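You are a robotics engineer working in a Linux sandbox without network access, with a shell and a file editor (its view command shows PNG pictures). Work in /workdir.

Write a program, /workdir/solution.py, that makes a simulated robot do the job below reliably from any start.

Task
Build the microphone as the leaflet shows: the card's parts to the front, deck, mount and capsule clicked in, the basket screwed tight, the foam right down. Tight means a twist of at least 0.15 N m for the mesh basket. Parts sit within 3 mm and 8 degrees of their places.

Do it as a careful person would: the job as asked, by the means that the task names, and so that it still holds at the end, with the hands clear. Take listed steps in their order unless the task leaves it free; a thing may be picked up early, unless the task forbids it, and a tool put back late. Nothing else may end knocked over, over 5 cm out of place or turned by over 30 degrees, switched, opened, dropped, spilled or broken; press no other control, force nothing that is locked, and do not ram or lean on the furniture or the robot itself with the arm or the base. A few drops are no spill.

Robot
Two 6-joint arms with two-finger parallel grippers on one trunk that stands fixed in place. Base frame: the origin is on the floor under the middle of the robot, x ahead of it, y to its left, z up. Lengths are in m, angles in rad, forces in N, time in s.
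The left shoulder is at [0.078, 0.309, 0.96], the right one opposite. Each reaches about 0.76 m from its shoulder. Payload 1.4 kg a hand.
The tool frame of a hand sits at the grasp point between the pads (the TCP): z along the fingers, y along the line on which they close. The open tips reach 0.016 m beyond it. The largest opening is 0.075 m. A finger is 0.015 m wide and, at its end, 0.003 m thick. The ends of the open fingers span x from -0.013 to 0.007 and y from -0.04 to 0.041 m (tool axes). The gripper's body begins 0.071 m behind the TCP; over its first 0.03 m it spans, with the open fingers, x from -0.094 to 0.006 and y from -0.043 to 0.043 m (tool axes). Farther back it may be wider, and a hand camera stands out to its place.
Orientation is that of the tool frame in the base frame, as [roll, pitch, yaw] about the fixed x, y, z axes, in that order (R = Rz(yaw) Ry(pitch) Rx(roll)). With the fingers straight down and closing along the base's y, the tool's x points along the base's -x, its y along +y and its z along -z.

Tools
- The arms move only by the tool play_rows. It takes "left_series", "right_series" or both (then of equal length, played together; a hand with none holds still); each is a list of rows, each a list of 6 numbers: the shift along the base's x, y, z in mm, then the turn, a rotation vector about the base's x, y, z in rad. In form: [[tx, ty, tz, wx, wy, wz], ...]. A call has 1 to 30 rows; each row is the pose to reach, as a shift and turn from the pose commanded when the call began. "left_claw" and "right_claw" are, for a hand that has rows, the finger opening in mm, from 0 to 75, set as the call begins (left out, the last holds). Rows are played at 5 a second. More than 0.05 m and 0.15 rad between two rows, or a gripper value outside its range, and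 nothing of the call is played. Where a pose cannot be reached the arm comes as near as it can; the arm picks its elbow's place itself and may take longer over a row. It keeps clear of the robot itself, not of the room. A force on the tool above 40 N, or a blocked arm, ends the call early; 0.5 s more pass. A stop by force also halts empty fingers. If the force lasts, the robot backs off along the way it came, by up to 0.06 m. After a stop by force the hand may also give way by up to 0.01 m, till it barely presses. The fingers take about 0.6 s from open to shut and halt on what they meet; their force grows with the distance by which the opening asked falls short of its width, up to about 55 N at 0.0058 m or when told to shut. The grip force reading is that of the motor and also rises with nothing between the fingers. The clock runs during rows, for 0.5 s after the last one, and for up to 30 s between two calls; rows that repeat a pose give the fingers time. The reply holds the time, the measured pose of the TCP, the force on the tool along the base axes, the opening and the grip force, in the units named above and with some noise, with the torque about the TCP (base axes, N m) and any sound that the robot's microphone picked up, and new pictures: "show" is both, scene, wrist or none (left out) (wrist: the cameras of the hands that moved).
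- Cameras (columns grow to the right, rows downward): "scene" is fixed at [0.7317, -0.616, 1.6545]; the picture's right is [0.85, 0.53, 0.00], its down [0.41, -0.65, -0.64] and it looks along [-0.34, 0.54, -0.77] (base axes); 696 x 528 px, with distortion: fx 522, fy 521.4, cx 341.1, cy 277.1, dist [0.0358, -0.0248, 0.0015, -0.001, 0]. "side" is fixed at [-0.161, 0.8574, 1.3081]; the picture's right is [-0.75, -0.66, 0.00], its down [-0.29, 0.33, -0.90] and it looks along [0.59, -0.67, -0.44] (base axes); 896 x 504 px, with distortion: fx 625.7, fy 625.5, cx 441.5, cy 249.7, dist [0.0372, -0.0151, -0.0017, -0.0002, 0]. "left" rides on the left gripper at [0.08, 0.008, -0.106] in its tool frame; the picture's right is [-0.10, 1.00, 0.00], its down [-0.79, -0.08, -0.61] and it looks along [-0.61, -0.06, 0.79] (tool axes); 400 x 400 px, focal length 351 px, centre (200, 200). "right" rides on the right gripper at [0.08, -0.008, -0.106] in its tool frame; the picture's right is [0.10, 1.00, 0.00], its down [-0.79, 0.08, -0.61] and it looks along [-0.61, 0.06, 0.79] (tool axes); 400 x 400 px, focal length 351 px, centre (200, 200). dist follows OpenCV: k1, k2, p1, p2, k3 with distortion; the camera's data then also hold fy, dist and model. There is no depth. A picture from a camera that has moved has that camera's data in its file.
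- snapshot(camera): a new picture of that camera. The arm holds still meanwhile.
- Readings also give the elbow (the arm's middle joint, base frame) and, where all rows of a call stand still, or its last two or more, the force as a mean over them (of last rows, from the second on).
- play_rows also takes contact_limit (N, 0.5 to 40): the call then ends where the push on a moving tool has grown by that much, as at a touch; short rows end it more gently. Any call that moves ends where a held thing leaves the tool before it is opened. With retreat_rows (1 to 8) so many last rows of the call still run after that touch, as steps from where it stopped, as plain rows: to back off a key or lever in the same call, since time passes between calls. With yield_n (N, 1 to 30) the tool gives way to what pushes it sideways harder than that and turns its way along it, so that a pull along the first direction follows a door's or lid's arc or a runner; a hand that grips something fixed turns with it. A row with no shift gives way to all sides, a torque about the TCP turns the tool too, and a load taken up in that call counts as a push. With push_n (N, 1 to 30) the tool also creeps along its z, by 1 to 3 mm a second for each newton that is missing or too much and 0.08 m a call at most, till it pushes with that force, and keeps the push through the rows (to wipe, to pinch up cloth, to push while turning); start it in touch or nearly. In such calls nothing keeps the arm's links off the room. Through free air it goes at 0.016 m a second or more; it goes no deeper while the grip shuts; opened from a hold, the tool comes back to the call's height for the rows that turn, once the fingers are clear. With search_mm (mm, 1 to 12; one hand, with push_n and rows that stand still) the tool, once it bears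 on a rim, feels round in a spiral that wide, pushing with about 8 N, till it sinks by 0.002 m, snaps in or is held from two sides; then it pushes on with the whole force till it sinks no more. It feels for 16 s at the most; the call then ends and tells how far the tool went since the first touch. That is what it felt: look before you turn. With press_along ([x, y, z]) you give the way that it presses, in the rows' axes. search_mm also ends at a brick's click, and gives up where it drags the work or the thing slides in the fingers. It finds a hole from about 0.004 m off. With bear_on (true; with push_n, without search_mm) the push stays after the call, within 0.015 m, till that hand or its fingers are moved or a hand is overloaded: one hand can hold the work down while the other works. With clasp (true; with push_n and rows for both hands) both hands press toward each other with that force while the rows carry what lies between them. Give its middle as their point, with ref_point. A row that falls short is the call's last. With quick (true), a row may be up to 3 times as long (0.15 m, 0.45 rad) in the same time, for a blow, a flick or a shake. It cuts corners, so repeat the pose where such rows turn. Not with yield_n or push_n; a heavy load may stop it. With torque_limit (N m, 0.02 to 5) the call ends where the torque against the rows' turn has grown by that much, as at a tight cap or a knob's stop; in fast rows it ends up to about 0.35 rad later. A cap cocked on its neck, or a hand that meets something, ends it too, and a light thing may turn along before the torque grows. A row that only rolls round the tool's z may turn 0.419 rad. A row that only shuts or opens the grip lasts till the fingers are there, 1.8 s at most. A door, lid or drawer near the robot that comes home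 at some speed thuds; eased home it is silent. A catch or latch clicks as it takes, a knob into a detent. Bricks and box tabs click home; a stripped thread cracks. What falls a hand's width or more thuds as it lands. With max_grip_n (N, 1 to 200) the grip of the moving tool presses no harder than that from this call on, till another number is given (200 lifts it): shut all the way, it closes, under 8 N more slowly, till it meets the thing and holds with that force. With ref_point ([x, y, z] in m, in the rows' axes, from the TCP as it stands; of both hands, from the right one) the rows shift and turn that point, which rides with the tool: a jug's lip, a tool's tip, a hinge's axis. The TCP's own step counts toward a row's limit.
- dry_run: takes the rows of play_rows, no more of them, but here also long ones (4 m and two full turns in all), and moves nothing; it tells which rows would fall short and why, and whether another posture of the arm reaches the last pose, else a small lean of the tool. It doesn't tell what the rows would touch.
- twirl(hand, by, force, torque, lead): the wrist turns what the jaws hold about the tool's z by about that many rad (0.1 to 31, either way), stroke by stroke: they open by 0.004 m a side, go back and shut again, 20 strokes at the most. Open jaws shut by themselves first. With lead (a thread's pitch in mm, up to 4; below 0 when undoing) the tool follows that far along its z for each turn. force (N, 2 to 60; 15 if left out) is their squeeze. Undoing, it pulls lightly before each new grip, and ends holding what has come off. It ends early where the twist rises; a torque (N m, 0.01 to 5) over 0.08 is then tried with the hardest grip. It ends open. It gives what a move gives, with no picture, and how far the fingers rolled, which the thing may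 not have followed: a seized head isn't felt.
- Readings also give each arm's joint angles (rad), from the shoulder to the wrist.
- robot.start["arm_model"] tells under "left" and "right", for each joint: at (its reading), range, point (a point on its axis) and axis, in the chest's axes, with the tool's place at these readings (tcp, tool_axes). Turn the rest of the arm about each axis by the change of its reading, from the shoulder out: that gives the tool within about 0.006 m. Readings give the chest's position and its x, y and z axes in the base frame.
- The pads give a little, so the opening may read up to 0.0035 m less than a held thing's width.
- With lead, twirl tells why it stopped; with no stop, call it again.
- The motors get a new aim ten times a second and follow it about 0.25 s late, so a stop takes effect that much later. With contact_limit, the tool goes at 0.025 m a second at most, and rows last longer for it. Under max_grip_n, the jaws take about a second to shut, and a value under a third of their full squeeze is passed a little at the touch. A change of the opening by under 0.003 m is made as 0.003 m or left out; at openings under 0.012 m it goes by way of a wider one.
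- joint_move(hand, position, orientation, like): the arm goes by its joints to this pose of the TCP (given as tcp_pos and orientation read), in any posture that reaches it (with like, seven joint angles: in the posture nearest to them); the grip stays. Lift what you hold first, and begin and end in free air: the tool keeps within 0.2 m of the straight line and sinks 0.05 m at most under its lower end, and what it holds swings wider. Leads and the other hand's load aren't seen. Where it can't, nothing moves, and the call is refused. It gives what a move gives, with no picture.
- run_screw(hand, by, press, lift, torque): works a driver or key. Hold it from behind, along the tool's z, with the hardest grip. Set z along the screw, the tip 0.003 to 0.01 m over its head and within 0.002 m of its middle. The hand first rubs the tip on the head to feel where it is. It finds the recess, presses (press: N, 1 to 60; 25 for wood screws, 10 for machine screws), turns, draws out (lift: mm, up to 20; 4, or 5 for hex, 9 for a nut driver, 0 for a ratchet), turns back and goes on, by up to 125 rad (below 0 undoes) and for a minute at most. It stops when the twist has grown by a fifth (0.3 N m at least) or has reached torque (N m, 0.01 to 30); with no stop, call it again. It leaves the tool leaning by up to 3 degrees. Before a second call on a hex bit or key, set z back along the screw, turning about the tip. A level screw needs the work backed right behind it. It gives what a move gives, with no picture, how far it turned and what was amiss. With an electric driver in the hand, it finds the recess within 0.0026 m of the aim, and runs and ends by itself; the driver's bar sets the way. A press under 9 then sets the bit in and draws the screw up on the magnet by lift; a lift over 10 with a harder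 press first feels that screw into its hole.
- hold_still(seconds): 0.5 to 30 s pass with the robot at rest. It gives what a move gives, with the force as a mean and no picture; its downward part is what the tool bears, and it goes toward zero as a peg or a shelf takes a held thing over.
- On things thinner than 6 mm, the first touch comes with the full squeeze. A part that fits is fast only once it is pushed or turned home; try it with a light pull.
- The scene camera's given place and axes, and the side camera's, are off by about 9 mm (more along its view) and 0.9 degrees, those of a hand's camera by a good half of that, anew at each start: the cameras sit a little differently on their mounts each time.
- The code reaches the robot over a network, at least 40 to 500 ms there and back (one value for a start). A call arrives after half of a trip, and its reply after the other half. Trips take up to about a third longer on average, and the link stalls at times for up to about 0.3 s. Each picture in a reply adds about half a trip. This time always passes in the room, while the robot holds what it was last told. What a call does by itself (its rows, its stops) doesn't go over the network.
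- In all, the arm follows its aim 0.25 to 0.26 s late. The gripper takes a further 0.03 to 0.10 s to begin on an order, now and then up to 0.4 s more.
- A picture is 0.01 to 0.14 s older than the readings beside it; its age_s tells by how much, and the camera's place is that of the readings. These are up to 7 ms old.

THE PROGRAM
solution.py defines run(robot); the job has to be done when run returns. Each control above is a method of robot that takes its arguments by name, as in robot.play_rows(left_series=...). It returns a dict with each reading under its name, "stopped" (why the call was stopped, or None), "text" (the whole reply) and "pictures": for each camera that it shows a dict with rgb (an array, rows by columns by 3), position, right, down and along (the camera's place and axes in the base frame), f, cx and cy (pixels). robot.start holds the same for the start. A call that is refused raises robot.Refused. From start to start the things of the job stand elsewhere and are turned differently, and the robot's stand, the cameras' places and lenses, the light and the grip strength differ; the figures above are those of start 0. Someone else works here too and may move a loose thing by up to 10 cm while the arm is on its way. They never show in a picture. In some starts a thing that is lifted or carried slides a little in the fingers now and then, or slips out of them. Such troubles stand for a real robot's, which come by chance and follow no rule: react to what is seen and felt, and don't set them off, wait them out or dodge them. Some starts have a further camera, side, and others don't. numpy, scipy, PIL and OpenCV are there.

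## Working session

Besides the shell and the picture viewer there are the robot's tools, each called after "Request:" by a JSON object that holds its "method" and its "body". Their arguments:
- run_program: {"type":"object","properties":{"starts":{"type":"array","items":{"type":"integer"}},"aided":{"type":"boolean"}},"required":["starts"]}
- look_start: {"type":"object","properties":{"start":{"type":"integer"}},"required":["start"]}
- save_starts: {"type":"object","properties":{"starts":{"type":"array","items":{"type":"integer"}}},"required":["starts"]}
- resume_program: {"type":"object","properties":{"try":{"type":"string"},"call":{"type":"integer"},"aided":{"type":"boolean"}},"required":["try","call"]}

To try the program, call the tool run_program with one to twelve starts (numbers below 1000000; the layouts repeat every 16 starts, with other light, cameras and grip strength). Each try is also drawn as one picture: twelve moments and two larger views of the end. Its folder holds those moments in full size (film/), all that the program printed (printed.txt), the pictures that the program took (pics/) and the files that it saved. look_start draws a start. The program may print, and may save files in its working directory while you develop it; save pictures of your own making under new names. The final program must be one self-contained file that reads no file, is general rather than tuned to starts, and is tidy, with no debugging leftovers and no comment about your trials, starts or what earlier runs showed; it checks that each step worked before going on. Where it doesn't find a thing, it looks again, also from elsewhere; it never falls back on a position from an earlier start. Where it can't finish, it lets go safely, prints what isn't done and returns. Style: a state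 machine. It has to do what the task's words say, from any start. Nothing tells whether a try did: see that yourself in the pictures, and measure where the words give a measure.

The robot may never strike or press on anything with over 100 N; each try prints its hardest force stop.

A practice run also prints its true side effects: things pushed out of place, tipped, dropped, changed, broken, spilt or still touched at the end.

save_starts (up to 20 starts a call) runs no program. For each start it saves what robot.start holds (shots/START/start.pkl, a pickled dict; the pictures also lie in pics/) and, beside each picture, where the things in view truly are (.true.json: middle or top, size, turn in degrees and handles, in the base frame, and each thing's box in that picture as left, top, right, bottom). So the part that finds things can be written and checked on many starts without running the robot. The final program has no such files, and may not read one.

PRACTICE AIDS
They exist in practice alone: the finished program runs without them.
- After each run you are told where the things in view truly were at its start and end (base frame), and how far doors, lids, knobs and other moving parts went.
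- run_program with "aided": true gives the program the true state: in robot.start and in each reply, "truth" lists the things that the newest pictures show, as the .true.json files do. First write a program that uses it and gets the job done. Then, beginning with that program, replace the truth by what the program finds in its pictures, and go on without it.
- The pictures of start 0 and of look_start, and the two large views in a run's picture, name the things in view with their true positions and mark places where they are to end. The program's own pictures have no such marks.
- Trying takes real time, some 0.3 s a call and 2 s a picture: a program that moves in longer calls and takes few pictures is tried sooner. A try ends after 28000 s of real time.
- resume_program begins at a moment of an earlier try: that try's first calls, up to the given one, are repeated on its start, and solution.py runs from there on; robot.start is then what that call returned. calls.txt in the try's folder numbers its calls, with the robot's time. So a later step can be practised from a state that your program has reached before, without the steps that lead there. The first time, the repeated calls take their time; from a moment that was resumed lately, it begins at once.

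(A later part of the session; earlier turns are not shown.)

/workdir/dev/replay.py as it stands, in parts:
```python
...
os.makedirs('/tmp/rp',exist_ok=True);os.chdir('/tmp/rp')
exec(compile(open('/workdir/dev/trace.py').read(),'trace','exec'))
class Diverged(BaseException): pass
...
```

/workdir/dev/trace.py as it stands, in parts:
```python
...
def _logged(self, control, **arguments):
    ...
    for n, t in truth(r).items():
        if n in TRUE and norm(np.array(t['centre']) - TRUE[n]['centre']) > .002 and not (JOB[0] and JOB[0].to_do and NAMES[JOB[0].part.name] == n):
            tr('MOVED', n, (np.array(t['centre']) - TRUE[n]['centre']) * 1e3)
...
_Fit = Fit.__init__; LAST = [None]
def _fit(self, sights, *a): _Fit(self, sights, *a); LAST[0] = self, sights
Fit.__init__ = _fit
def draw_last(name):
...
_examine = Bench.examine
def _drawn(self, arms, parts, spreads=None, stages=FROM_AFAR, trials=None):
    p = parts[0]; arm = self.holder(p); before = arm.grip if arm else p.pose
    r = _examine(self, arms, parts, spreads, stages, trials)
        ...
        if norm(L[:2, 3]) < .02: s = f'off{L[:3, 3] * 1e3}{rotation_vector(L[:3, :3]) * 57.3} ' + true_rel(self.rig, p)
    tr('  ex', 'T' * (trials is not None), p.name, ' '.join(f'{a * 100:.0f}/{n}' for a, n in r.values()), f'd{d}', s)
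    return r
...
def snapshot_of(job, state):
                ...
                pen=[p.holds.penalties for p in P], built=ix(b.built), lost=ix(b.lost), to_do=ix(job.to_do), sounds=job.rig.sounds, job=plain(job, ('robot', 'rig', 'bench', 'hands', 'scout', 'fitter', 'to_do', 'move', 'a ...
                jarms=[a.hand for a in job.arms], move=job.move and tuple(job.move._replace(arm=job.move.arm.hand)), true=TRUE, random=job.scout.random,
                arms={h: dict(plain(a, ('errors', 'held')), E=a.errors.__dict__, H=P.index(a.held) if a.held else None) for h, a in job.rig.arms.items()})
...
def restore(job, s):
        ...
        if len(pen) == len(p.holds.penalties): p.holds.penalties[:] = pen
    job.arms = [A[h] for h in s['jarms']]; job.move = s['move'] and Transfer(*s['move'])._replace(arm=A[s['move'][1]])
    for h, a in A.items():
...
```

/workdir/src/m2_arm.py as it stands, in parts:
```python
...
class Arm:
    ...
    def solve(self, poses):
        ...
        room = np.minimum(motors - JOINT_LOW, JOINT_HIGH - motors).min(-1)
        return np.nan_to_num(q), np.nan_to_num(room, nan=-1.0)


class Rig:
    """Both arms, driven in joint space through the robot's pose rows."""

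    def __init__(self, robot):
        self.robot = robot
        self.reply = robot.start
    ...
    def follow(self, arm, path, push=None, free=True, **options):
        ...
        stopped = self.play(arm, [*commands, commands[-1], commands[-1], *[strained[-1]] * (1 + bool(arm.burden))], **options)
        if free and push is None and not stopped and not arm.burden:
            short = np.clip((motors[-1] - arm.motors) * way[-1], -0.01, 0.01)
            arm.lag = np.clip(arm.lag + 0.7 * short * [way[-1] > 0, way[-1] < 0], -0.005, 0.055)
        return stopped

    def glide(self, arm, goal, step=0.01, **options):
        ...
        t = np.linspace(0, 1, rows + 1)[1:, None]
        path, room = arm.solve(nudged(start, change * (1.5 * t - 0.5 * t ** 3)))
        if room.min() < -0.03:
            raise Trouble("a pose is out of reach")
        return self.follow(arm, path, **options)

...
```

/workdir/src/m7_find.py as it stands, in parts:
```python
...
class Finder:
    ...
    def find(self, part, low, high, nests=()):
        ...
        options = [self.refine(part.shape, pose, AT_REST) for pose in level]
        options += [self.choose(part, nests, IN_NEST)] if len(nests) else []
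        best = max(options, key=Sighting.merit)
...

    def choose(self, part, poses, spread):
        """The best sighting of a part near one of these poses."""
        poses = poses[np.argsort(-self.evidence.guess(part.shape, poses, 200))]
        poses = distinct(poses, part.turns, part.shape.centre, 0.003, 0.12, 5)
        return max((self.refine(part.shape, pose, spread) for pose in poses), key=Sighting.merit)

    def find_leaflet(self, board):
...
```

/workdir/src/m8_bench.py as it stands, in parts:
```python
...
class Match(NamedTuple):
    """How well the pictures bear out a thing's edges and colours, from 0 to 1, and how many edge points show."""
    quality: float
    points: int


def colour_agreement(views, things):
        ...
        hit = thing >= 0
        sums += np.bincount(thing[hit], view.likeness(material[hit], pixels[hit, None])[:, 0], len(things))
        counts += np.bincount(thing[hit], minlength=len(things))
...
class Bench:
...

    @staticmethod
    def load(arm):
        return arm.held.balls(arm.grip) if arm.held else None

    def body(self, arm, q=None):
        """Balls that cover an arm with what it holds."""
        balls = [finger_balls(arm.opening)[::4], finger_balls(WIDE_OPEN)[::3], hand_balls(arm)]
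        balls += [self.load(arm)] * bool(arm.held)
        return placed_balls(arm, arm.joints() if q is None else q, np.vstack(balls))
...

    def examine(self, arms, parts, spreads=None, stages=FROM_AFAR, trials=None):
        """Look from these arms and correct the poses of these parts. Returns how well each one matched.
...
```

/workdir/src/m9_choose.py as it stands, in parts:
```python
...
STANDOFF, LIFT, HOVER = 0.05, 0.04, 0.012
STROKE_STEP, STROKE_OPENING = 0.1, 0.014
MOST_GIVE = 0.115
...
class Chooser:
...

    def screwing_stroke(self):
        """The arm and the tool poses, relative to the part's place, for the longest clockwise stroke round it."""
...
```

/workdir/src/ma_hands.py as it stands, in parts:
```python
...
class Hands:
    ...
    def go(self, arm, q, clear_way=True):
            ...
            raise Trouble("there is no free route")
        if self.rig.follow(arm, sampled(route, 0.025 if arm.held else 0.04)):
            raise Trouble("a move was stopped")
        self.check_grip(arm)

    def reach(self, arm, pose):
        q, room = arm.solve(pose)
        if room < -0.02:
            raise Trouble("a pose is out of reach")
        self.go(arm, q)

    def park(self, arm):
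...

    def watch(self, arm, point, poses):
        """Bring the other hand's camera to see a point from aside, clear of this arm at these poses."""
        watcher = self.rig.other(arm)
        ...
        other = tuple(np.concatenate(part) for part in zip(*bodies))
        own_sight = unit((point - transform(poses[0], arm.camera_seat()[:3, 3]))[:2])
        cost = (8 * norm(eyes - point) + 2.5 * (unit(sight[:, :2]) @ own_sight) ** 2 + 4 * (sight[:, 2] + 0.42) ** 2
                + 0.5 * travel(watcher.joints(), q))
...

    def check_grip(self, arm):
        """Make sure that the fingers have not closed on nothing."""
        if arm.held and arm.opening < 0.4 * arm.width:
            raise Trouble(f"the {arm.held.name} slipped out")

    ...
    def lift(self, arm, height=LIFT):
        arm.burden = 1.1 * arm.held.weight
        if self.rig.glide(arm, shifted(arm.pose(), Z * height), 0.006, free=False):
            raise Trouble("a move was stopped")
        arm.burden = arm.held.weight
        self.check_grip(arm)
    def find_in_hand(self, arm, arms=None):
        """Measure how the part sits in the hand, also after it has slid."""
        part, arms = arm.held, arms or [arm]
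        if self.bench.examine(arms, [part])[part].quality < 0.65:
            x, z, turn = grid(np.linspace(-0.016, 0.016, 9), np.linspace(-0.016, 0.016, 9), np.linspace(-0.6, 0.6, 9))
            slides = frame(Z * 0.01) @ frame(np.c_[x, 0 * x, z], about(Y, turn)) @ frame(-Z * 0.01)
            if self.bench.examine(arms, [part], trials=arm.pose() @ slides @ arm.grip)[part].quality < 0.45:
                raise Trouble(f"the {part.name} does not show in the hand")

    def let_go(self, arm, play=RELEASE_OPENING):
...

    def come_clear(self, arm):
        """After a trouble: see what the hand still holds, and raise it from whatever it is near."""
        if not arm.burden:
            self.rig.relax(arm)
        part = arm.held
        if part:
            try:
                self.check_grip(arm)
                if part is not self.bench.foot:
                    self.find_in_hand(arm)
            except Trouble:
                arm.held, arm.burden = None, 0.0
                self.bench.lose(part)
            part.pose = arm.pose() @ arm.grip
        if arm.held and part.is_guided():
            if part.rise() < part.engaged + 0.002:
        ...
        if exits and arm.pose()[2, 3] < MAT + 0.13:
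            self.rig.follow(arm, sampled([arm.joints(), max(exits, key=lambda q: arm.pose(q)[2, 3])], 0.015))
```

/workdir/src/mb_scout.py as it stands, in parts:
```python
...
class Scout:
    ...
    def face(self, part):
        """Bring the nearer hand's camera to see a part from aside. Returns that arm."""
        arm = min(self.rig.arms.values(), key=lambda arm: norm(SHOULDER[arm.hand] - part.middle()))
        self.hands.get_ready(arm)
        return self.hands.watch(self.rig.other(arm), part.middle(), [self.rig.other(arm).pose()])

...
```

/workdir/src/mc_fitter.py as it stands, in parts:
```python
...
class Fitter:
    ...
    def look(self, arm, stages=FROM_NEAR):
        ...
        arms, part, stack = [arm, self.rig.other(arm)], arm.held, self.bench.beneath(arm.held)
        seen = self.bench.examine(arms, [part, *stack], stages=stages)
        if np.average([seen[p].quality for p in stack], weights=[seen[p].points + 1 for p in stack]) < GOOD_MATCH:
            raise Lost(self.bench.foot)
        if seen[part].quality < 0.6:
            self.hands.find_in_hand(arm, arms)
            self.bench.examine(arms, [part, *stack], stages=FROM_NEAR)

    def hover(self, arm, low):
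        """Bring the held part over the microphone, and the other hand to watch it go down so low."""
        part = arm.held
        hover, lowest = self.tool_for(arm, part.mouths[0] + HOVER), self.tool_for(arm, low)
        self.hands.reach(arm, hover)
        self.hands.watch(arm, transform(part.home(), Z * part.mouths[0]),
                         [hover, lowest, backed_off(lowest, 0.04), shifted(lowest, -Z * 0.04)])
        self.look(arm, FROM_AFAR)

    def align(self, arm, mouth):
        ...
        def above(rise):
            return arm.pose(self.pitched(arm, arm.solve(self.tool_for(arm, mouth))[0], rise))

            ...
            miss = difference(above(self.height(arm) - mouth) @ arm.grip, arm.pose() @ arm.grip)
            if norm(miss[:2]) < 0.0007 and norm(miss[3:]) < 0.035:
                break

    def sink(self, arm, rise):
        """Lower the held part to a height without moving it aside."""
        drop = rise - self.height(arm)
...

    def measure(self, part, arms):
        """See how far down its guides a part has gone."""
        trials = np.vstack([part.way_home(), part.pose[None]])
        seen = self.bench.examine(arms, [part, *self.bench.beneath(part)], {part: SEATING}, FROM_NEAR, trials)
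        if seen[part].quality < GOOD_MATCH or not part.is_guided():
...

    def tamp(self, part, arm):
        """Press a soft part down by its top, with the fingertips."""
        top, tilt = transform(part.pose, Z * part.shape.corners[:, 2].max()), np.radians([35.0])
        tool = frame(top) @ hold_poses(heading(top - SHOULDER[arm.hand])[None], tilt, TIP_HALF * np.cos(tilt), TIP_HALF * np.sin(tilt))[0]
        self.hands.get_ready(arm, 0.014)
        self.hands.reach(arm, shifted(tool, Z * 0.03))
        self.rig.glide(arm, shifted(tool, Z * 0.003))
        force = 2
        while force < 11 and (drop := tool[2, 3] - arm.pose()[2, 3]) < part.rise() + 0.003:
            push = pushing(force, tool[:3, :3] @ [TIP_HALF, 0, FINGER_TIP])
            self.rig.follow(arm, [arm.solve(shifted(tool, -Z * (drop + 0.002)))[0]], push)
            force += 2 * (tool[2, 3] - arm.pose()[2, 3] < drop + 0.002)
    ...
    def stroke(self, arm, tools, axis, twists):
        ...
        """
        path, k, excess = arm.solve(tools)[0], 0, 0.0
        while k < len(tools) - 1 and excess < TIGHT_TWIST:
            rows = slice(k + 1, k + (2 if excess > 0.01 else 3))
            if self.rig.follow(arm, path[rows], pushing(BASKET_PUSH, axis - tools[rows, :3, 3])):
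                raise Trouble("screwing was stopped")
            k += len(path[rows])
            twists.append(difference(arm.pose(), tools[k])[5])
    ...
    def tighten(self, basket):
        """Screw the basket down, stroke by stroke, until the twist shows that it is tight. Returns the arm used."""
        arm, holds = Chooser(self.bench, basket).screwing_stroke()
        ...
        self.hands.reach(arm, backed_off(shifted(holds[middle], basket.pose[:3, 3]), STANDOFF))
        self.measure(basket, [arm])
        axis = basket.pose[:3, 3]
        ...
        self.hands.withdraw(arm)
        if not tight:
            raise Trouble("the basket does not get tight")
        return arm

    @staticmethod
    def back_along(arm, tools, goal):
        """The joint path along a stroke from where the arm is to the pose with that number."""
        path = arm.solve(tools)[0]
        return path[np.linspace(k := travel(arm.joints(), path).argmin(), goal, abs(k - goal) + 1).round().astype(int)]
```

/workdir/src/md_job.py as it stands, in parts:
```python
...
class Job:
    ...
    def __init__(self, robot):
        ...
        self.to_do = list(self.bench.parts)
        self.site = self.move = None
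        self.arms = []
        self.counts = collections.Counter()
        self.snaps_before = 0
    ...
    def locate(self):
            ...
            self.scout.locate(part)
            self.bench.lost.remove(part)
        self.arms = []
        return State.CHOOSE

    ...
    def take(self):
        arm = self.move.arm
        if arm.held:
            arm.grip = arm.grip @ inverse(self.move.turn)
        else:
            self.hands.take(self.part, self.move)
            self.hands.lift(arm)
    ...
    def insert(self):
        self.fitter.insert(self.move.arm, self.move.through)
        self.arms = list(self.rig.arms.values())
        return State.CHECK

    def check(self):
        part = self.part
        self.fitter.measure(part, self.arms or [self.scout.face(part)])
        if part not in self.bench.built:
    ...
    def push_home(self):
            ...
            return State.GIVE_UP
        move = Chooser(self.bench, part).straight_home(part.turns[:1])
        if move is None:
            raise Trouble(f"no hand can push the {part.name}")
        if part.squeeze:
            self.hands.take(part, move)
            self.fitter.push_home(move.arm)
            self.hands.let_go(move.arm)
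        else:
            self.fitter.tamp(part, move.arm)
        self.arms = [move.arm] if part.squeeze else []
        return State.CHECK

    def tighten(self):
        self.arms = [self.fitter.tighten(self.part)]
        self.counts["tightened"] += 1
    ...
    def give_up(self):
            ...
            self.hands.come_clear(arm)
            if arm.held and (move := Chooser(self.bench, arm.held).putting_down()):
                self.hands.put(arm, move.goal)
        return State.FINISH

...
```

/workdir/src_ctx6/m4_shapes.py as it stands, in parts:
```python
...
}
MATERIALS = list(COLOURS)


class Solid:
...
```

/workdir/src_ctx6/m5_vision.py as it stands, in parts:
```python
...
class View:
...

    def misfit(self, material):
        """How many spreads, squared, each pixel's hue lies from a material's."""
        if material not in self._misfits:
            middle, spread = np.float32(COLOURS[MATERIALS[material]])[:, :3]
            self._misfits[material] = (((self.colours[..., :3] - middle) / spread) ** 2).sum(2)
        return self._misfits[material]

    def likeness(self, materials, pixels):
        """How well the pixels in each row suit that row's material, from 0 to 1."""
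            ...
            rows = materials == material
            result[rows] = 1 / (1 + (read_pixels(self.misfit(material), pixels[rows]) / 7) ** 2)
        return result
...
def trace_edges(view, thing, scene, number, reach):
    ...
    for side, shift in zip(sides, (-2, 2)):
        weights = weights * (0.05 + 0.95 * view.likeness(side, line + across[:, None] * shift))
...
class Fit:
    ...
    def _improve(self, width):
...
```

View /tmp/m.png

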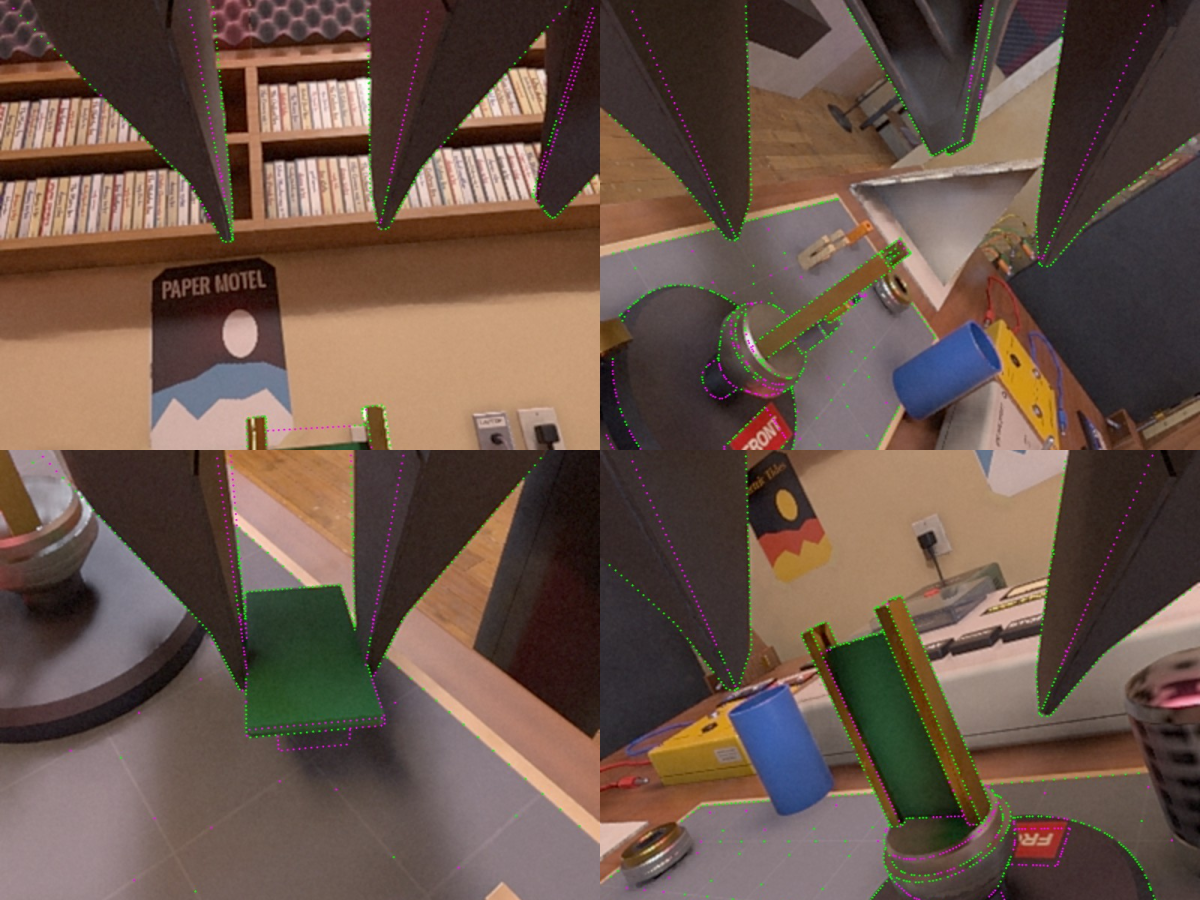

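```bash
cd /workdir && cat > /tmp/ed1.py <<'EOF'
exec(open('dev/sub.py').read())
# ---- stops become troubles
sub('m2','''        return np.nan_to_num(q), np.nan_to_num(room, nan=-1.0)
''','''        return np.nan_to_num(q), np.nan_to_num(room, nan=-1.0)

    def joints_for(self, poses):
        q, room = self.solve(poses)
        if np.min(room) < -0.03:
            raise Trouble("a pose is out of reach")
        return q
''')
sub('m2','''        if free and push is None and not stopped and not arm.burden:''','''        if stopped:
            raise Trouble(f"a move ended early ({stopped})")
        if free and push is None and not arm.burden:''')
sub('m2','''-0.005, 0.055)
        return stopped
''','''-0.005, 0.055)
''')
sub('m2','''        path, room = arm.solve(nudged(start, change * (1.5 * t - 0.5 * t ** 3)))
        if room.min() < -0.03:
            raise Trouble("a pose is out of reach")
        return self.follow(arm, path, **options)''','''        self.follow(arm, arm.joints_for(nudged(start, change * (1.5 * t - 0.5 * t ** 3))), **options)''')
sub('ma','''        if self.rig.follow(arm, sampled(route, 0.025 if arm.held else 0.04)):
            raise Trouble("a move was stopped")
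''','''        self.rig.follow(arm, sampled(route, 0.025 if arm.held else 0.04))
''')
sub('ma','''        q, room = arm.solve(pose)
        if room < -0.02:
            raise Trouble("a pose is out of reach")
        self.go(arm, q)
''','''        self.go(arm, arm.joints_for(pose))
''')
sub('ma','''        if self.rig.glide(arm, shifted(arm.pose(), Z * height), 0.006, free=False):
            raise Trouble("a move was stopped")
''','''        self.rig.glide(arm, shifted(arm.pose(), Z * height), 0.006, free=False)
''')
sub('mc','''            if self.rig.follow(arm, path[rows], pushing(BASKET_PUSH, axis - tools[rows, :3, 3])):
                raise Trouble("screwing was stopped")
''','''            self.rig.follow(arm, path[rows], pushing(BASKET_PUSH, axis - tools[rows, :3, 3]))
''')
sub('mc','self.pitched(arm, arm.solve(self.tool_for(arm, mouth))[0], rise)','self.pitched(arm, arm.joints_for(self.tool_for(arm, mouth)), rise)')
sub('mc','[arm.solve(shifted(tool, -Z * (drop + 0.002)))[0]]','[arm.joints_for(shifted(tool, -Z * (drop + 0.002)))]')
sub('mc','path, k, excess = arm.solve(tools)[0], 0, 0.0','path, k, excess = arm.joints_for(tools), 0, 0.0')
sub('mc','        path = arm.solve(tools)[0]\n','        path = arm.joints_for(tools)\n')
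# ---- hypotheses
sub('m5','''        self.z -= np.linalg.solve(self.information, pull)
        for unknown''','''        self.z -= np.linalg.solve(self.information, pull)
        self.apply()

    def apply(self):
        for unknown''')
sub('m8','''    """How well the pictures bear out a thing's edges and colours, from 0 to 1, and how many edge points show."""
    quality: float
    points: int
''','''    """How well the pictures bear out a thing's edges and its colours, from 0 to 1, and how many edge points show."""
    edges: float
    points: int
    colours: float

    @property
    def quality(self):
        return self.edges ** 0.5 * self.colours ** 0.25

    def merit(self):
        return self.edges ** 2 * np.sqrt(self.colours * self.points)
''')
s=open('src/m8_bench.py').read()
i=s.index('    def examine(')
s=s[:i]+'''    def _match(self, views, stances, parts, spreads, stages):
        """Fit these parts to the views. Returns their matches, the fit, and all parts as fitted things."""
        things = self.placings(stances, spreads)
        board, *fixtures = self.fixtures()
        matched, looking = [things[part] for part in parts], [view.stance for view in views]
        hiding = fixtures + [thing for part, thing in things.items() if part not in parts]
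        hiding += [finger for stance in stances.values() if stance not in looking for finger in stance.fingers()]
        traced = [*matched, board, *(finger for view in views for finger in view.fingers)]
        fit = Fit([(view, traced, hiding) for view in views], [u for thing in looking + matched for u in thing.unknowns], stages)
        colours = colour_agreement(views, traced + hiding)
        return {part: Match(*fit.agreement(thing), colour) for part, thing, colour in zip(parts, matched, colours)}, fit, things

    def _suppose(self, part, pose, stances):
        arm = self.holder(part)
        if arm:
            arm.grip = rigid(inverse(stances[arm].pose()) @ pose)
        else:
            part.pose = rigid(pose)

    def examine(self, arms, parts, spreads=None, stages=FROM_AFAR, trials=()):
        """Look from these arms and correct the poses of these parts. Returns how well each one matched.

        trials are further poses in which the first part may be.
        """
        views, stances = self.views(*arms)
        outcomes = [self._match(views, stances, parts, spreads or {}, stages)]
        if len(trials):
            finder = self.finder(views, parts[:1], [finger for stance in stances.values() for finger in stance.fingers()])
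            for pose in finder.likeliest(parts[0], trials):
                self._suppose(parts[0], pose, stances)
                outcomes.append(self._match(views, stances, parts, spreads or {}, stages))
        merits = [matches[parts[0]].merit() for matches, _, _ in outcomes]
        matches, fit, things = outcomes[np.argmax([1.1 * merits[0], *merits[1:]])]
        fit.apply()
        for arm in arms:
            arm.trim = small_motion(stances[arm].unknowns[1].value)
        for part, thing in things.items():
            self._suppose(part, thing.pose(), stances)
        return matches
'''
open('src/m8_bench.py','w').write(s)
sub('m7','''    def choose(self, part, poses, spread):
        """The best sighting of a part near one of these poses."""
        poses = poses[np.argsort(-self.evidence.guess(part.shape, poses, 200))]
        poses = distinct(poses, part.turns, part.shape.centre, 0.003, 0.12, 5)
        return max((self.refine(part.shape, pose, spread) for pose in poses), key=Sighting.merit)
''','''    def likeliest(self, part, poses):
        """A few different ones of these poses that suit the colours in the pictures best."""
        poses = poses[np.argsort(-self.evidence.guess(part.shape, poses, 200))]
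        return distinct(poses, part.turns, part.shape.centre, 0.003, 0.12, 5)
''')
sub('m7','''        options += [self.choose(part, nests, IN_NEST)] if len(nests) else []''','''        options += [self.refine(part.shape, pose, IN_NEST) for pose in (self.likeliest(part, nests) if len(nests) else ())]''')
sub('ma','''trials=arm.pose() @ slides @ arm.grip)[part].quality < 0.45:''','''trials=arm.pose() @ slides @ arm.grip)[part].quality < 0.4:''')
sub('mc','''        trials = np.vstack([part.way_home(), part.pose[None]])
        seen = self.bench.examine(arms, [part, *self.bench.beneath(part)], {part: SEATING}, FROM_NEAR, trials)''','''        seen = self.bench.examine([arm], [part, *self.bench.beneath(part)], {part: SEATING}, FROM_AFAR, part.way_home())''')
sub('mc','def measure(self, part, arms):','def measure(self, part, arm):')
sub('mc','self.measure(basket, [arm])','self.measure(basket, arm)')
sub('mc','''        if not tight:
            raise Trouble("the basket does not get tight")
        return arm
''','''        if not tight:
            raise Trouble("the basket does not get tight")
''')
sub('mc','''until the twist shows that it is tight. Returns the arm used."""''','''until the twist shows that it is tight."""''')
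# ---- a look of its own for checks
sub('ma','''    def watch(self, arm, point, poses):
        """Bring the other hand's camera to see a point from aside, clear of this arm at these poses."""''','''    def watch(self, arm, point, poses, across):
        """Bring the other hand's camera to see a point from aside and across a direction, clear of this arm at these poses."""''')
sub('ma','''        own_sight = unit((point - transform(poses[0], arm.camera_seat()[:3, 3]))[:2])
        cost = (8 * norm(eyes - point) + 2.5 * (unit(sight[:, :2]) @ own_sight) ** 2''','''        cost = (8 * norm(eyes - point) + 2.5 * (unit(sight[:, :2]) @ unit(across[:2])) ** 2''')
sub('mc','''        self.hands.watch(arm, transform(part.home(), Z * part.mouths[0]),
                         [hover, lowest, backed_off(lowest, 0.04), shifted(lowest, -Z * 0.04)])
''','''        mouth = transform(part.home(), Z * part.mouths[0])
        self.hands.watch(arm, mouth, [hover, lowest, backed_off(lowest, 0.04), shifted(lowest, -Z * 0.04)],
                         mouth - transform(hover, arm.camera_seat()[:3, 3]))
''')
sub('mb','''        """Bring the nearer hand's camera to see a part from aside. Returns that arm."""''','''        """Bring the nearer hand's camera to see a part of the microphone from its front or back. Returns that arm."""''')
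sub('mb','''        return self.hands.watch(self.rig.other(arm), part.middle(), [self.rig.other(arm).pose()])''','''        other = self.rig.other(arm)
        return self.hands.watch(other, transform(part.home(), part.shape.centre), [other.pose()], self.bench.foot.pose[:3, 0])''')
sub('md','self.fitter.measure(part, self.arms or [self.scout.face(part)])','self.fitter.measure(part, self.scout.face(part))')
sub('md','''        self.arms = list(self.rig.arms.values())
''','')
sub('md','''            self.bench.lost.remove(part)
        self.arms = []
''','''            self.bench.lost.remove(part)
''')
sub('md','''        self.site = self.move = None
        self.arms = []
''','''        self.site = self.move = None
''')
sub('md','''        move = Chooser(self.bench, part).straight_home(part.turns[:1])
        if move is None:
            raise Trouble(f"no hand can push the {part.name}")
        if part.squeeze:
            self.hands.take(part, move)
            self.fitter.push_home(move.arm)
            self.hands.let_go(move.arm)
        else:
            self.fitter.tamp(part, move.arm)
        self.arms = [move.arm] if part.squeeze else []
''','''        move = Chooser(self.bench, part).straight_home(part.turns[:1]) if part.squeeze else None
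        if move:
            self.hands.take(part, move)
            self.fitter.push_home(move.arm)
            self.hands.let_go(move.arm)
        else:
            self.fitter.tamp(part)
''')
sub('md','self.arms = [self.fitter.tighten(self.part)]','self.fitter.tighten(self.part)')
sub('mc','''    def tamp(self, part, arm):
        """Press a soft part down by its top, with the fingertips."""
        top, tilt = transform(part.pose, Z * part.shape.corners[:, 2].max()), np.radians([35.0])
        tool = frame(top) @ hold_poses(heading(top - SHOULDER[arm.hand])[None], tilt, TIP_HALF * np.cos(tilt), TIP_HALF * np.sin(tilt))[0]
        self.hands.get_ready(arm, 0.014)
        self.hands.reach(arm, shifted(tool, Z * 0.03))
        self.rig.glide(arm, shifted(tool, Z * 0.003))
        force = 2
        while force < 11 and''','''    def tamp(self, part):
        """Press a part down by its top, with the fingertips."""
        arm, tool = Chooser(self.bench, part).tamping()
        self.hands.get_ready(arm, TAMPING_OPENING)
        self.hands.reach(arm, shifted(tool, Z * 0.03))
        self.rig.glide(arm, shifted(tool, Z * 0.004))
        self.rig.settle(arm, shifted(tool, Z * 0.003), Z * FINGER_TIP, 0.001)
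        force = 2
        while force < 11 and''')
sub('m9','STROKE_STEP, STROKE_OPENING = 0.1, 0.014','STROKE_STEP, STROKE_OPENING, TAMPING_OPENING = 0.1, 0.014, 0.008')
sub('m9','''    def screwing_stroke(self):''','''    def tamping(self):
        """The arm and the tool pose that have the fingertips' front edges on the middle of the part's top."""
        part, options = self.part, []
        azimuth, tilt = grid(ALL_ROUND if part.round else ACROSS_WIDTH, np.radians(np.arange(15, 61, 5)))
        top = part.shape.corners[:, 2].max()
        tools = part.pose @ hold_poses(azimuth, tilt, TIP_HALF * np.cos(tilt), top + TIP_HALF * np.sin(tilt))
        for arm in self.arms:
            q, room = arm.solve(shifted(tools, Z * np.array([0.03, 0, -part.rise()])[:, None, None]))
            gaps = Space(arm, self.blocks, opening=TAMPING_OPENING).clearance(q.reshape(-1, 6)).reshape(room.shape)
            costs = np.where((room.min(0) > 0.05) & (gaps.min(0) > 0.001), tilt + 0.05 / room.min(0), np.inf)
            options.append((costs.min(), arm, tools[costs.argmin()]))
        cost, arm, tool = min(options, key=lambda option: option[0])
        if np.isinf(cost):
            raise Trouble(f"no hand can push the {part.name}")
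        return arm, tool

    def screwing_stroke(self):''')
# ---- guards while fitting
sub('mc','''        seen = self.bench.examine(arms, [part, *stack], stages=stages)
''','''        grip = arm.grip
        seen = self.bench.examine(arms, [part, *stack], stages=stages)
''')
sub('mc','''            self.bench.examine(arms, [part, *stack], stages=FROM_NEAR)
''','''            self.bench.examine(arms, [part, *stack], stages=FROM_NEAR)
        slide = difference(arm.grip, grip)
        if norm(slide[:3]) > 0.008 or norm(slide[3:]) > 0.15:
            raise Trouble(f"the {part.name} has slid in the fingers")
''')
sub('mc','''            if norm(miss[:2]) < 0.0007 and norm(miss[3:]) < 0.035:
                break
''','''            if norm(miss[:2]) < 0.0007 and norm(miss[3:]) < 0.035:
                return
        if norm(miss[:2]) > 0.003 or norm(miss[3:]) > 0.1:
            raise Trouble(f"the {arm.held.name} does not come into line")
''')
# ---- never open the fingers in the air
sub('ma','''        """After a trouble: see what the hand still holds, and raise it from whatever it is near."""
        if not arm.burden:
            self.rig.relax(arm)
        part = arm.held
        if part:
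            try:
                self.check_grip(arm)
                if part is not self.bench.foot:
                    self.find_in_hand(arm)
            except Trouble:
                arm.held, arm.burden = None, 0.0
                self.bench.lose(part)
            part.pose = arm.pose() @ arm.grip
''','''        """After a trouble: see what the hand still holds, and raise it from whatever it is near."""
        if not arm.burden:
            self.rig.relax(arm)
        part, shows = arm.held, True
        if part:
            shows = self.is_gripping(arm) and (part is self.bench.foot or self.find_in_hand(arm))
            part.pose = arm.pose() @ arm.grip
            if not self.is_gripping(arm) or not (shows or part.squeeze):
                arm.held, arm.burden = None, 0.0
                self.bench.lose(part)
''')
sub('ma','''key=lambda q: arm.pose(q)[2, 3])], 0.015))
''','''key=lambda q: arm.pose(q)[2, 3])], 0.015))
        if arm.held and not shows:
            self.lay_down(arm)
''')
sub('ma','''    def come_clear(self, arm):''','''    def lay_down(self, arm):
        """Get rid of the held part at a near place on the mat."""
        move = Chooser(self.bench, arm.held).putting_down()
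        if move is None:
            raise Trouble(f"there is no place to put the {arm.held.name}")
        self.put(arm, move.goal)

    def come_clear(self, arm):''')
sub('md','''            if arm.held and (move := Chooser(self.bench, arm.held).putting_down()):
                self.hands.put(arm, move.goal)
''','''            if arm.held:
                self.hands.lay_down(arm)
''')
sub('ma','''    def check_grip(self, arm):
        """Make sure that the fingers have not closed on nothing."""
        if arm.held and arm.opening < 0.4 * arm.width:
''','''    @staticmethod
    def is_gripping(arm):
        return arm.opening > 0.4 * min(arm.width, 0.012)

    def check_grip(self, arm):
        """Make sure that the fingers have not closed on nothing."""
        if arm.held and not self.is_gripping(arm):
''')
sub('ma','''        """Measure how the part sits in the hand, also after it has slid."""
        part, arms = arm.held, arms or [arm]
        if self.bench.examine(arms, [part])[part].quality < 0.65:
            x, z, turn = grid(np.linspace(-0.016, 0.016, 9), np.linspace(-0.016, 0.016, 9), np.linspace(-0.6, 0.6, 9))
            slides = frame(Z * 0.01) @ frame(np.c_[x, 0 * x, z], about(Y, turn)) @ frame(-Z * 0.01)
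            if self.bench.examine(arms, [part], trials=arm.pose() @ slides @ arm.grip)[part].quality < 0.4:
                raise Trouble(f"the {part.name} does not show in the hand")
''','''        """Measure how the part sits in the hand, also after it has slid. Returns whether it shows there."""
        part, arms, grip = arm.held, arms or [arm], arm.grip
        if self.bench.examine(arms, [part])[part].quality > 0.65:
            return True
        x, z, turn = grid(np.linspace(-0.016, 0.016, 9), np.linspace(-0.016, 0.016, 9), np.linspace(-0.6, 0.6, 9))
        slides = frame(Z * 0.01) @ frame(np.c_[x, 0 * x, z], about(Y, turn)) @ frame(-Z * 0.01)
        shows = self.bench.examine(arms, [part], trials=arm.pose() @ slides @ grip)[part].quality > 0.4
        arm.grip = arm.grip if shows else grip
        return shows
''')
sub('mc','''            self.hands.find_in_hand(arm, arms)
''','''            if not self.hands.find_in_hand(arm, arms):
                raise Trouble(f"the {part.name} does not show in the hand")
''')
EOF
python3 /tmp/ed1.py && python3 - <<'EOF'
import re
s=open('/workdir/dev/trace.py').read()
s=s.replace("trials=None):\n    p = parts[0]","trials=()):\n    p = parts[0]").replace("'T' * (trials is not None)","'T' * bool(len(trials))").replace("f'{a * 100:.0f}/{n}' for a, n in r.values()","f'{a * 100:.0f}/{c * 100:.0f}/{n}' for a, n, c in r.values()")
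s=s.replace("def _fit(self, sights, *a): _Fit(self, sights, *a); LAST[0] = self, sights\n","def _fit(self, sights, *a): self.sights = sights; _Fit(self, sights, *a)\n_apply = Fit.apply\ndef _applied(self): _apply(self); LAST[0] = self, self.sights\nFit.apply = _applied\n")
s=s.replace("jarms=[a.hand for a in job.arms], ","").replace("job.arms = [A[h] for h in s['jarms']]; ","")
s=s.replace("not (JOB[0] and JOB[0].to_do and NAMES[JOB[0].part.name] == n):","not (JOB[0] and JOB[0].to_do and NAMES[JOB[0].part.name] == n and (JOB[0].bench.holder(JOB[0].part) or JOB[0].part.is_guided())):")
open('/workdir/dev/trace.py','w').write(s)
EOF
cat b.sh; ./b.sh runs/024_start11/c0243_insert.state && python3 -c "
import sys;sys.argv=['x']
exec(open('dev/replay.py').read())
job,st=job_at('024_start11','0243_insert',False);play(job,st);print(open('/tmp/rp/trace.txt').read())
job,st=job_at('024_start11','0077_set',False);play(job,st);print(open('/tmp/rp/trace.txt').read()[-600:])
"
```

```text
#!/bin/bash
# usage: b.sh [statefile [extra.py]] -> traced build;  b.sh final -> plain build
cd /workdir
if [ "$1" = final ]; then cat src/m*.py > solution.py; else
cat src/m*.py dev/trace.py > solution.py
if [ -n "$1" ] && [ "$1" != - ]; then python3 -c "
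import base64,sys,pickle;b=open('$1','rb').read();print('import base64\nSTATE=pickle.loads(base64.b64decode(%r))'%base64.b64encode(b));print('calls',pickle.loads(b)['calls'],file=sys.stderr)" >> solution.py; else echo "STATE=None" >> solution.py; fi
[ -n "$2" ] && cat $2 >> solution.py
fi
cd /tmp; python3 -c "exec(open('/workdir/solution.py').read())"
diverged 248
243 INSERT mount t607
247   ex  mount 64/42/98 62/83/153 0/0/0 98/88/212 86/85/514 d[-0.1  0.3 -0.5  0.  -0.8  0.4] off[ 1.4  1.3 26.1][-0.7 -0.3 -0.5] TRUE xy[-2.  1.] z158 yaw-177 tilt1

diverged 82
243 INSERT mount t607
247   ex  mount 64/42/98 62/83/153 0/0/0 98/88/212 86/85/514 d[-0.1  0.3 -0.5  0.  -0.8  0.4] off[ 1.4  1.3 26.1][-0.7 -0.3 -0.5] TRUE xy[-2.  1.] z158 yaw-177 tilt1
81 SET_DOWN card t199
83   ex  card 50/54/131 d[ 0.4  0.2  0.8  0.2 -0.1  0.4] 
84   ex T card 39/44/132 d[-0.1 -0.   0.2 -0.  -0.1  0. ] 
calls 243
```

```bash
cd /workdir && cat > dev/colours.py <<'EOF'
"""usage: colours.py RUN...: replays each run with its own solution.py and stores pixel colours by material in cache/col_RUN.pkl"""
import sys,os,pickle
def gather(run):
    G={};os.makedirs('/tmp/rp_'+run,exist_ok=True);os.chdir('/tmp/rp_'+run)
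    exec(compile(open(f'/workdir/runs/{run}/solution.py').read(),'sol','exec'),G)
    np=G['np'];cv2=G['cv2'];G['DRAW'][0]=False
    d=pickle.load(open(f'/workdir/runs/{run}/log.pkl','rb'))
    class End(BaseException): pass
    class R:
        class Refused(Exception): pass
        start=d['start'];n=0
        def __getattr__(s,name):
            def f(**k):
                if s.n>=len(d['log']) or d['log'][s.n]['name']!=name: raise End()
                s.n+=1;return d['log'][s.n-1]['reply']
            return f
    out=[];ex=G['Bench'].examine;robot=R()
    def examine(self,arms,parts,*a,**k):
        r=ex(self,arms,parts,*a,**k);fit,sights=G['LAST'][0]
        if tuple(r[parts[0]])[0]<.45: return r
        for view,traced,hiding in sights:
            P=G['COARSE_PIXELS'];_,thing,mat,_=G['cast'](view.rays(P.reshape(-1,2)),G['scene_in'](view,traced+hiding))
            thing=thing.reshape(P.shape[:2]);mat=mat.reshape(P.shape[:2]);key=np.uint16((thing+1)*32+mat)
            ok=(cv2.erode(key,np.ones((3,3),np.uint8))==cv2.dilate(key,np.ones((3,3),np.uint8)))&(thing>=0)&(thing<len(traced))
            for kk in np.unique(key[ok]):
                w=ok&(key==kk);t=kk//32-1;c=view.colours[P[w][:,1],P[w][:,0]]
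                c=c[np.random.permutation(len(c))[:150]]
                held=t<len(parts) and self.holder(parts[t]) is view.stance.arm
                out.append((G['MATERIALS'][kk%32],parts[t].name if t<len(parts) else '-',bool(held),robot.n,c))
        return r
    G['Bench'].examine=examine
    try: G['run'](robot)
    except End: print('ended at',robot.n)
    pickle.dump(out,open(f'/workdir/cache/col_{run}.pkl','wb'))
for run in sys.argv[1:]: gather(run)
EOF
time OMP_NUM_THREADS=1 python3 dev/colours.py 024_start11 | tail -2 && python3 - <<'EOF'
import pickle,numpy as np,collections
np.set_printoptions(precision=2,suppress=True,linewidth=160)
D=pickle.load(open('/workdir/cache/col_024_start11.pkl','rb'))
g=collections.defaultdict(list)
for m,p,h,n,c in D: g[m,p,h].append(c)
for k in sorted(g):
    c=np.vstack(g[k])
    if len(c)>60: print(k,len(g[k]),np.median(c,0),c.std(0),np.percentile(c[:,2],[5,95]),np.corrcoef(c.T)[2,:2])
EOF
```

```text
choose: no hand has a way to move the mount
Not done: mount, capsule, basket, foam
('any', 'tube', False) 13 [-0.13  0.59 -2.01  0.1 ] [0.34 0.58 0.43 0.11] [-2.51 -1.23] [-0.76  0.47]
('any', 'tube', True) 5 [ 0.04  0.53 -2.29  0.08] [0.13 0.33 0.25 0.1 ] [-2.61 -1.88] [0.16 0.47]
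('black', 'deck', False) 18 [ 0.23 -0.03 -1.43  0.34] [0.14 0.21 0.7  0.15] [-2.17  0.04] [-0.66 -0.41]
('black', 'deck', True) 8 [ 0.25 -0.11 -1.19  0.16] [0.1  0.13 0.55 0.13] [-2.36 -0.79] [-0.61  0.41]
('black', 'foot', False) 31 [ 0.15 -0.   -0.8   0.02] [0.14 0.06 0.35 0.04] [-1.43 -0.35] [-0.05  0.12]
('blue', 'tube', False) 26 [-0.47  0.71 -0.21  0.01] [0.2  0.15 0.37 0.02] [-0.95  0.16] [-0.78  0.68]
('blue', 'tube', True) 5 [-0.11  0.51 -0.96  0.02] [0.11 0.09 0.24 0.03] [-1.2  -0.48] [-0.04 -0.2 ]
('brass', 'deck', False) 19 [ 0.38 -0.92 -0.23  0.09] [0.17 0.25 0.39 0.09] [-0.86  0.46] [-0.65  0.75]
('brass', 'deck', True) 8 [ 0.47 -1.01 -0.13  0.07] [0.13 0.25 0.41 0.07] [-1.03  0.2 ] [0.28 0.69]
('brass', 'foot', False) 19 [ 0.32 -0.87 -0.55  0.08] [0.14 0.29 0.33 0.1 ] [-0.93 -0.11] [-0.28  0.19]
('finger', '-', False) 158 [ 0.2  -0.11 -1.16  0.03] [0.13 0.13 0.45 0.06] [-1.63 -0.25] [-0.71  0.41]
('green', 'card', False) 10 [-0.69 -0.64 -0.86  0.03] [0.3  0.15 0.45 0.05] [-1.43  0.32] [0.38 0.75]
('green', 'card', True) 3 [-0.74 -0.62 -1.05  0.02] [0.18 0.15 0.37 0.05] [-1.63 -0.57] [-0.15  0.3 ]
('hole', 'deck', False) 10 [ 0.14  0.01 -1.8   0.13] [0.14 0.09 0.46 0.09] [-2.51 -0.91] [0.23 0.21]
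('hole', 'deck', True) 8 [ 0.06 -0.02 -2.61  0.11] [0.09 0.08 0.1  0.08] [-2.76 -2.42] [0.13 0.07]
('label', 'foot', False) 29 [ 1.14 -0.2  -0.18  0.13] [0.57 0.11 0.36 0.07] [-0.54  0.53] [-0.68 -0.26]
('mat', '-', False) 54 [-0.01  0.02  0.1   0.01] [0.04 0.08 0.32 0.02] [-0.59  0.39] [-0.8   0.73]
('orange', 'mount', False) 5 [ 0.6  -1.01  0.02  0.04] [0.19 0.34 0.36 0.05] [-0.42  0.86] [-0.84  0.88]
('orange', 'mount', True) 8 [ 0.52 -0.65 -0.31  0.02] [0.18 0.4  0.5  0.04] [-1.1   0.28] [-0.95  0.76]
('steel', 'card', False) 4 [-0.11  0.13  0.35  0.05] [0.07 0.13 0.53 0.06] [-0.42  0.63] [0.06 0.49]
('steel', 'card', True) 1 [ 0.02  0.02 -1.2   0.03] [0.02 0.05 0.15 0.01] [-1.27 -0.77] [ 0.06 -0.86]
('steel', 'deck', False) 19 [ 0.14 -0.18  0.06  0.08] [0.14 0.13 0.42 0.06] [-0.7   0.76] [-0.74  0.62]
('steel', 'deck', True) 8 [ 0.23 -0.39 -0.27  0.09] [0.11 0.2  0.41 0.06] [-1.33 -0.07] [-0.83  0.71]
('steel', 'foot', False) 28 [ 0.09 -0.09 -0.59  0.05] [0.21 0.17 0.52 0.05] [-1.59  0.17] [ 0.38 -0.18]
('wood', '-', False) 39 [ 0.19 -0.35  0.5   0.09] [0.08 0.09 0.3  0.04] [-0.19  0.81] [-0.76  0.62]
real	1m46.299s
user	1m39.315s
sys	0m6.960s
```

```bash
cd /workdir && cat dev/t31.py | head -40; cat > /tmp/ed2.py <<'EOF'
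exec(open('dev/sub.py').read())
sub('m4','''MATERIALS = list(COLOURS)
''','''MATERIALS = list(COLOURS)
SHADE = np.float32([0.15, -0.11, -0.8])
''')
sub('m5','''    def misfit(self, material):
        """How many spreads, squared, each pixel's hue lies from a material's."""
        if material not in self._misfits:
            middle, spread = np.float32(COLOURS[MATERIALS[material]])[:, :3]
            self._misfits[material] = (((self.colours[..., :3] - middle) / spread) ** 2).sum(2)
        return self._misfits[material]

    def likeness(self, materials, pixels):''','''    def misfit(self, material, shaded):
        """How many spreads, squared, each pixel's colour lies from a material's, which may be in the shade."""
        if (material, shaded) not in self._misfits:
            middle, spread = np.float32(COLOURS[MATERIALS[material]])[:, :3]
            error, shade = (self.colours[..., :3] - middle) / spread, SHADE / spread
            depth = shaded * np.clip(error @ shade / (shade @ shade + 1.5), 0, 1.2)
            self._misfits[material, shaded] = ((error - depth[..., None] * shade) ** 2).sum(2) + 1.5 * depth ** 2
        return self._misfits[material, shaded]

    def likeness(self, materials, pixels, shaded=False):''')
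sub('m5','read_pixels(self.misfit(material), pixels[rows])','read_pixels(self.misfit(material, shaded), pixels[rows])')
sub('m5','view.likeness(side, line + across[:, None] * shift))','view.likeness(side, line + across[:, None] * shift, shape is not BOARD))')
sub('m8','view.likeness(material[hit], pixels[hit, None])','view.likeness(material[hit], pixels[hit, None], True)')
EOF
(cd /workdir; Q=1 OMP_NUM_THREADS=1 timeout 280 python3 dev/t31.py "range(0,4)" 2>&1 | tail -5); python3 /tmp/ed2.py; ./b.sh; python3 -c "
import sys;sys.argv=['x']
exec(open('dev/replay.py').read())
for n in '0243_insert','0077_set','0208_ins': job,st=job_at('024_start11',n,False);play(job,st)
print(open('/tmp/rp/trace.txt').read())
"
```

```text
exec(open('dev/off.py').read())
PO=pickle.load(open('cache/poses.pkl','rb'));NAME=dict(zip(SHAPES.values(),SHAPES))
def err(part,pose,true):
    d=norm(transform(pose,part.shape.centre)-transform(true,part.shape.centre))*1e3
    if len(part.turns)>2: a=np.degrees(np.arccos(np.clip((true@part.turns)[:,:3,2]@pose[:3,2],-1,1))).min()
    else: a=np.degrees(np.arccos(np.clip((np.einsum('ij,tij->t',pose[:3,:3],(true@part.turns)[:,:3,:3])-1)/2,-1,1))).min()
    return d,a
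QUIET=os.environ.get('Q')
def detect(k,verbose=()):
    run=SURVEYS[k];c=cached(run);V=flat_views(c);th=true_things(c);B=c['board'];t=time.time()
    F=Finder(V,th[:3]+th[-1:],[brick(100,280,(-50,0)).moved(B)]);P={p.name:p for p in kit()};out=[];FOUND={}
    nests=dict(card=[B@frame(RACK_PLACE,about(Z,a)) for a in ACROSS_WIDTH],capsule=[B@frame(HOLDER_PLACE+Z*.0035,about(Z,np.pi/2))])
    for n in 'foam tube foot card basket deck capsule mount'.split():
        p=P[n];s=F.find(p,B[:2,3]-(.16,.42),B[:2,3]+(.13,.42),nests.get(n,()));true=PO[run][NAME[p.shape]];d,a=err(p,s.pose,true)
        out.append(f"{n[:4]}{'!!' if d>3 or a>6 else ''} {d:.0f},{a:.0f}({s.odds/s.size:.1f},{s.agreement:.2f})")
        if n=='basket' or p.name in('foam','tube'): out[-1]=out[-1].replace('!!','')+f"{'!!' if d>3 or s.agreement<.68 else ''}"
        if n=='mount': out[-1]+='!!'+str(F.marks.round())+('L' if s.pose[2,2]<.5 else '')
        if n=='deck': out[-1]+='!!'+str(np.round([F.marks.max(),F.marks.min()]))
        if n in verbose:
            print(k,n,*[f"\n   {np.round(err(p,o.pose,true))} odds {o.odds:.0f} size {o.size:.0f} ag {o.agreement:.2f}" for o in F.options+[F.refine(p.shape,true,IN_NEST)]])
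        FOUND[n]=s.pose;F.accept(p.shape,s.pose)
    pickle.dump(FOUND,open(f'cache/found{k}.pkl','wb'))
    if QUIET: out=[o for o in out if '!!' in o]
    print(k,' '.join(out),round(time.time()-t),flush=True)
if __name__=='__main__':
    for k in eval(sys.argv[1]): detect(k,sys.argv[2:])
                                                                    ~~~~~~~~~~~~~~^^^^^^^^^^^^^
  File "/workdir/src/m7_find.py", line 241, in likeliest
    poses = poses[np.argsort(-self.evidence.guess(part.shape, poses, 200))]
            ~~~~~^^^^^^^^^^^^^^^^^^^^^^^^^^^^^^^^^^^^^^^^^^^^^^^^^^^^^^^^^^
TypeError: only integer scalar arrays can be converted to a scalar index
diverged 248
diverged 80
diverged 212
243 INSERT mount t607
247   ex  mount 73/70/98 65/85/158 0/0/0 98/90/209 90/88/504 d[-0.1  0.2 -0.4 -0.  -0.5  0.5] off[ 1.4  1.3 26. ][-0.4 -0.4  0. ] TRUE xy[-2.  1.] z158 yaw-177 tilt1
81 SET_DOWN card t199
83   ex  card 62/74/130 d[ 0.5  0.2  0.7  0.2 -0.1  0.4] 
214 INSERT deck t515
217   ex  deck 64/72/484 73/86/237 0/0/0 85/87/376 d[ 0.1  0.   0.5 -0.3  0.   0.7] off[ 2.6  1.9 15.5][-0.2 -0.7 -0.7] TRUE xy[-3.  2.] z137 yaw2 tilt1
```

```bash
cd /workdir && sed -i "/F.marks/d; s/nests.get(n,())/np.array(nests.get(n,()))/" dev/t31.py && (Q=1 OMP_NUM_THREADS=1 timeout 500 python3 dev/t31.py "range(0,8)" > /tmp/a.txt 2>&1 & Q=1 OMP_NUM_THREADS=1 timeout 500 python3 dev/t31.py "range(8,16)" > /tmp/b.txt 2>&1; wait; cat /tmp/a.txt /tmp/b.txt | tail -20); ./b.sh runs/024_start11/c0243_insert.state
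```

```text
0  14
1  13
2 tube 3,2(2.2,0.98)!! 13
3  12
4  11
5  12
6  13
7  13
8  13
9  11
10  12
11  13
12  12
13  12
14  11
15  12calls 243
```

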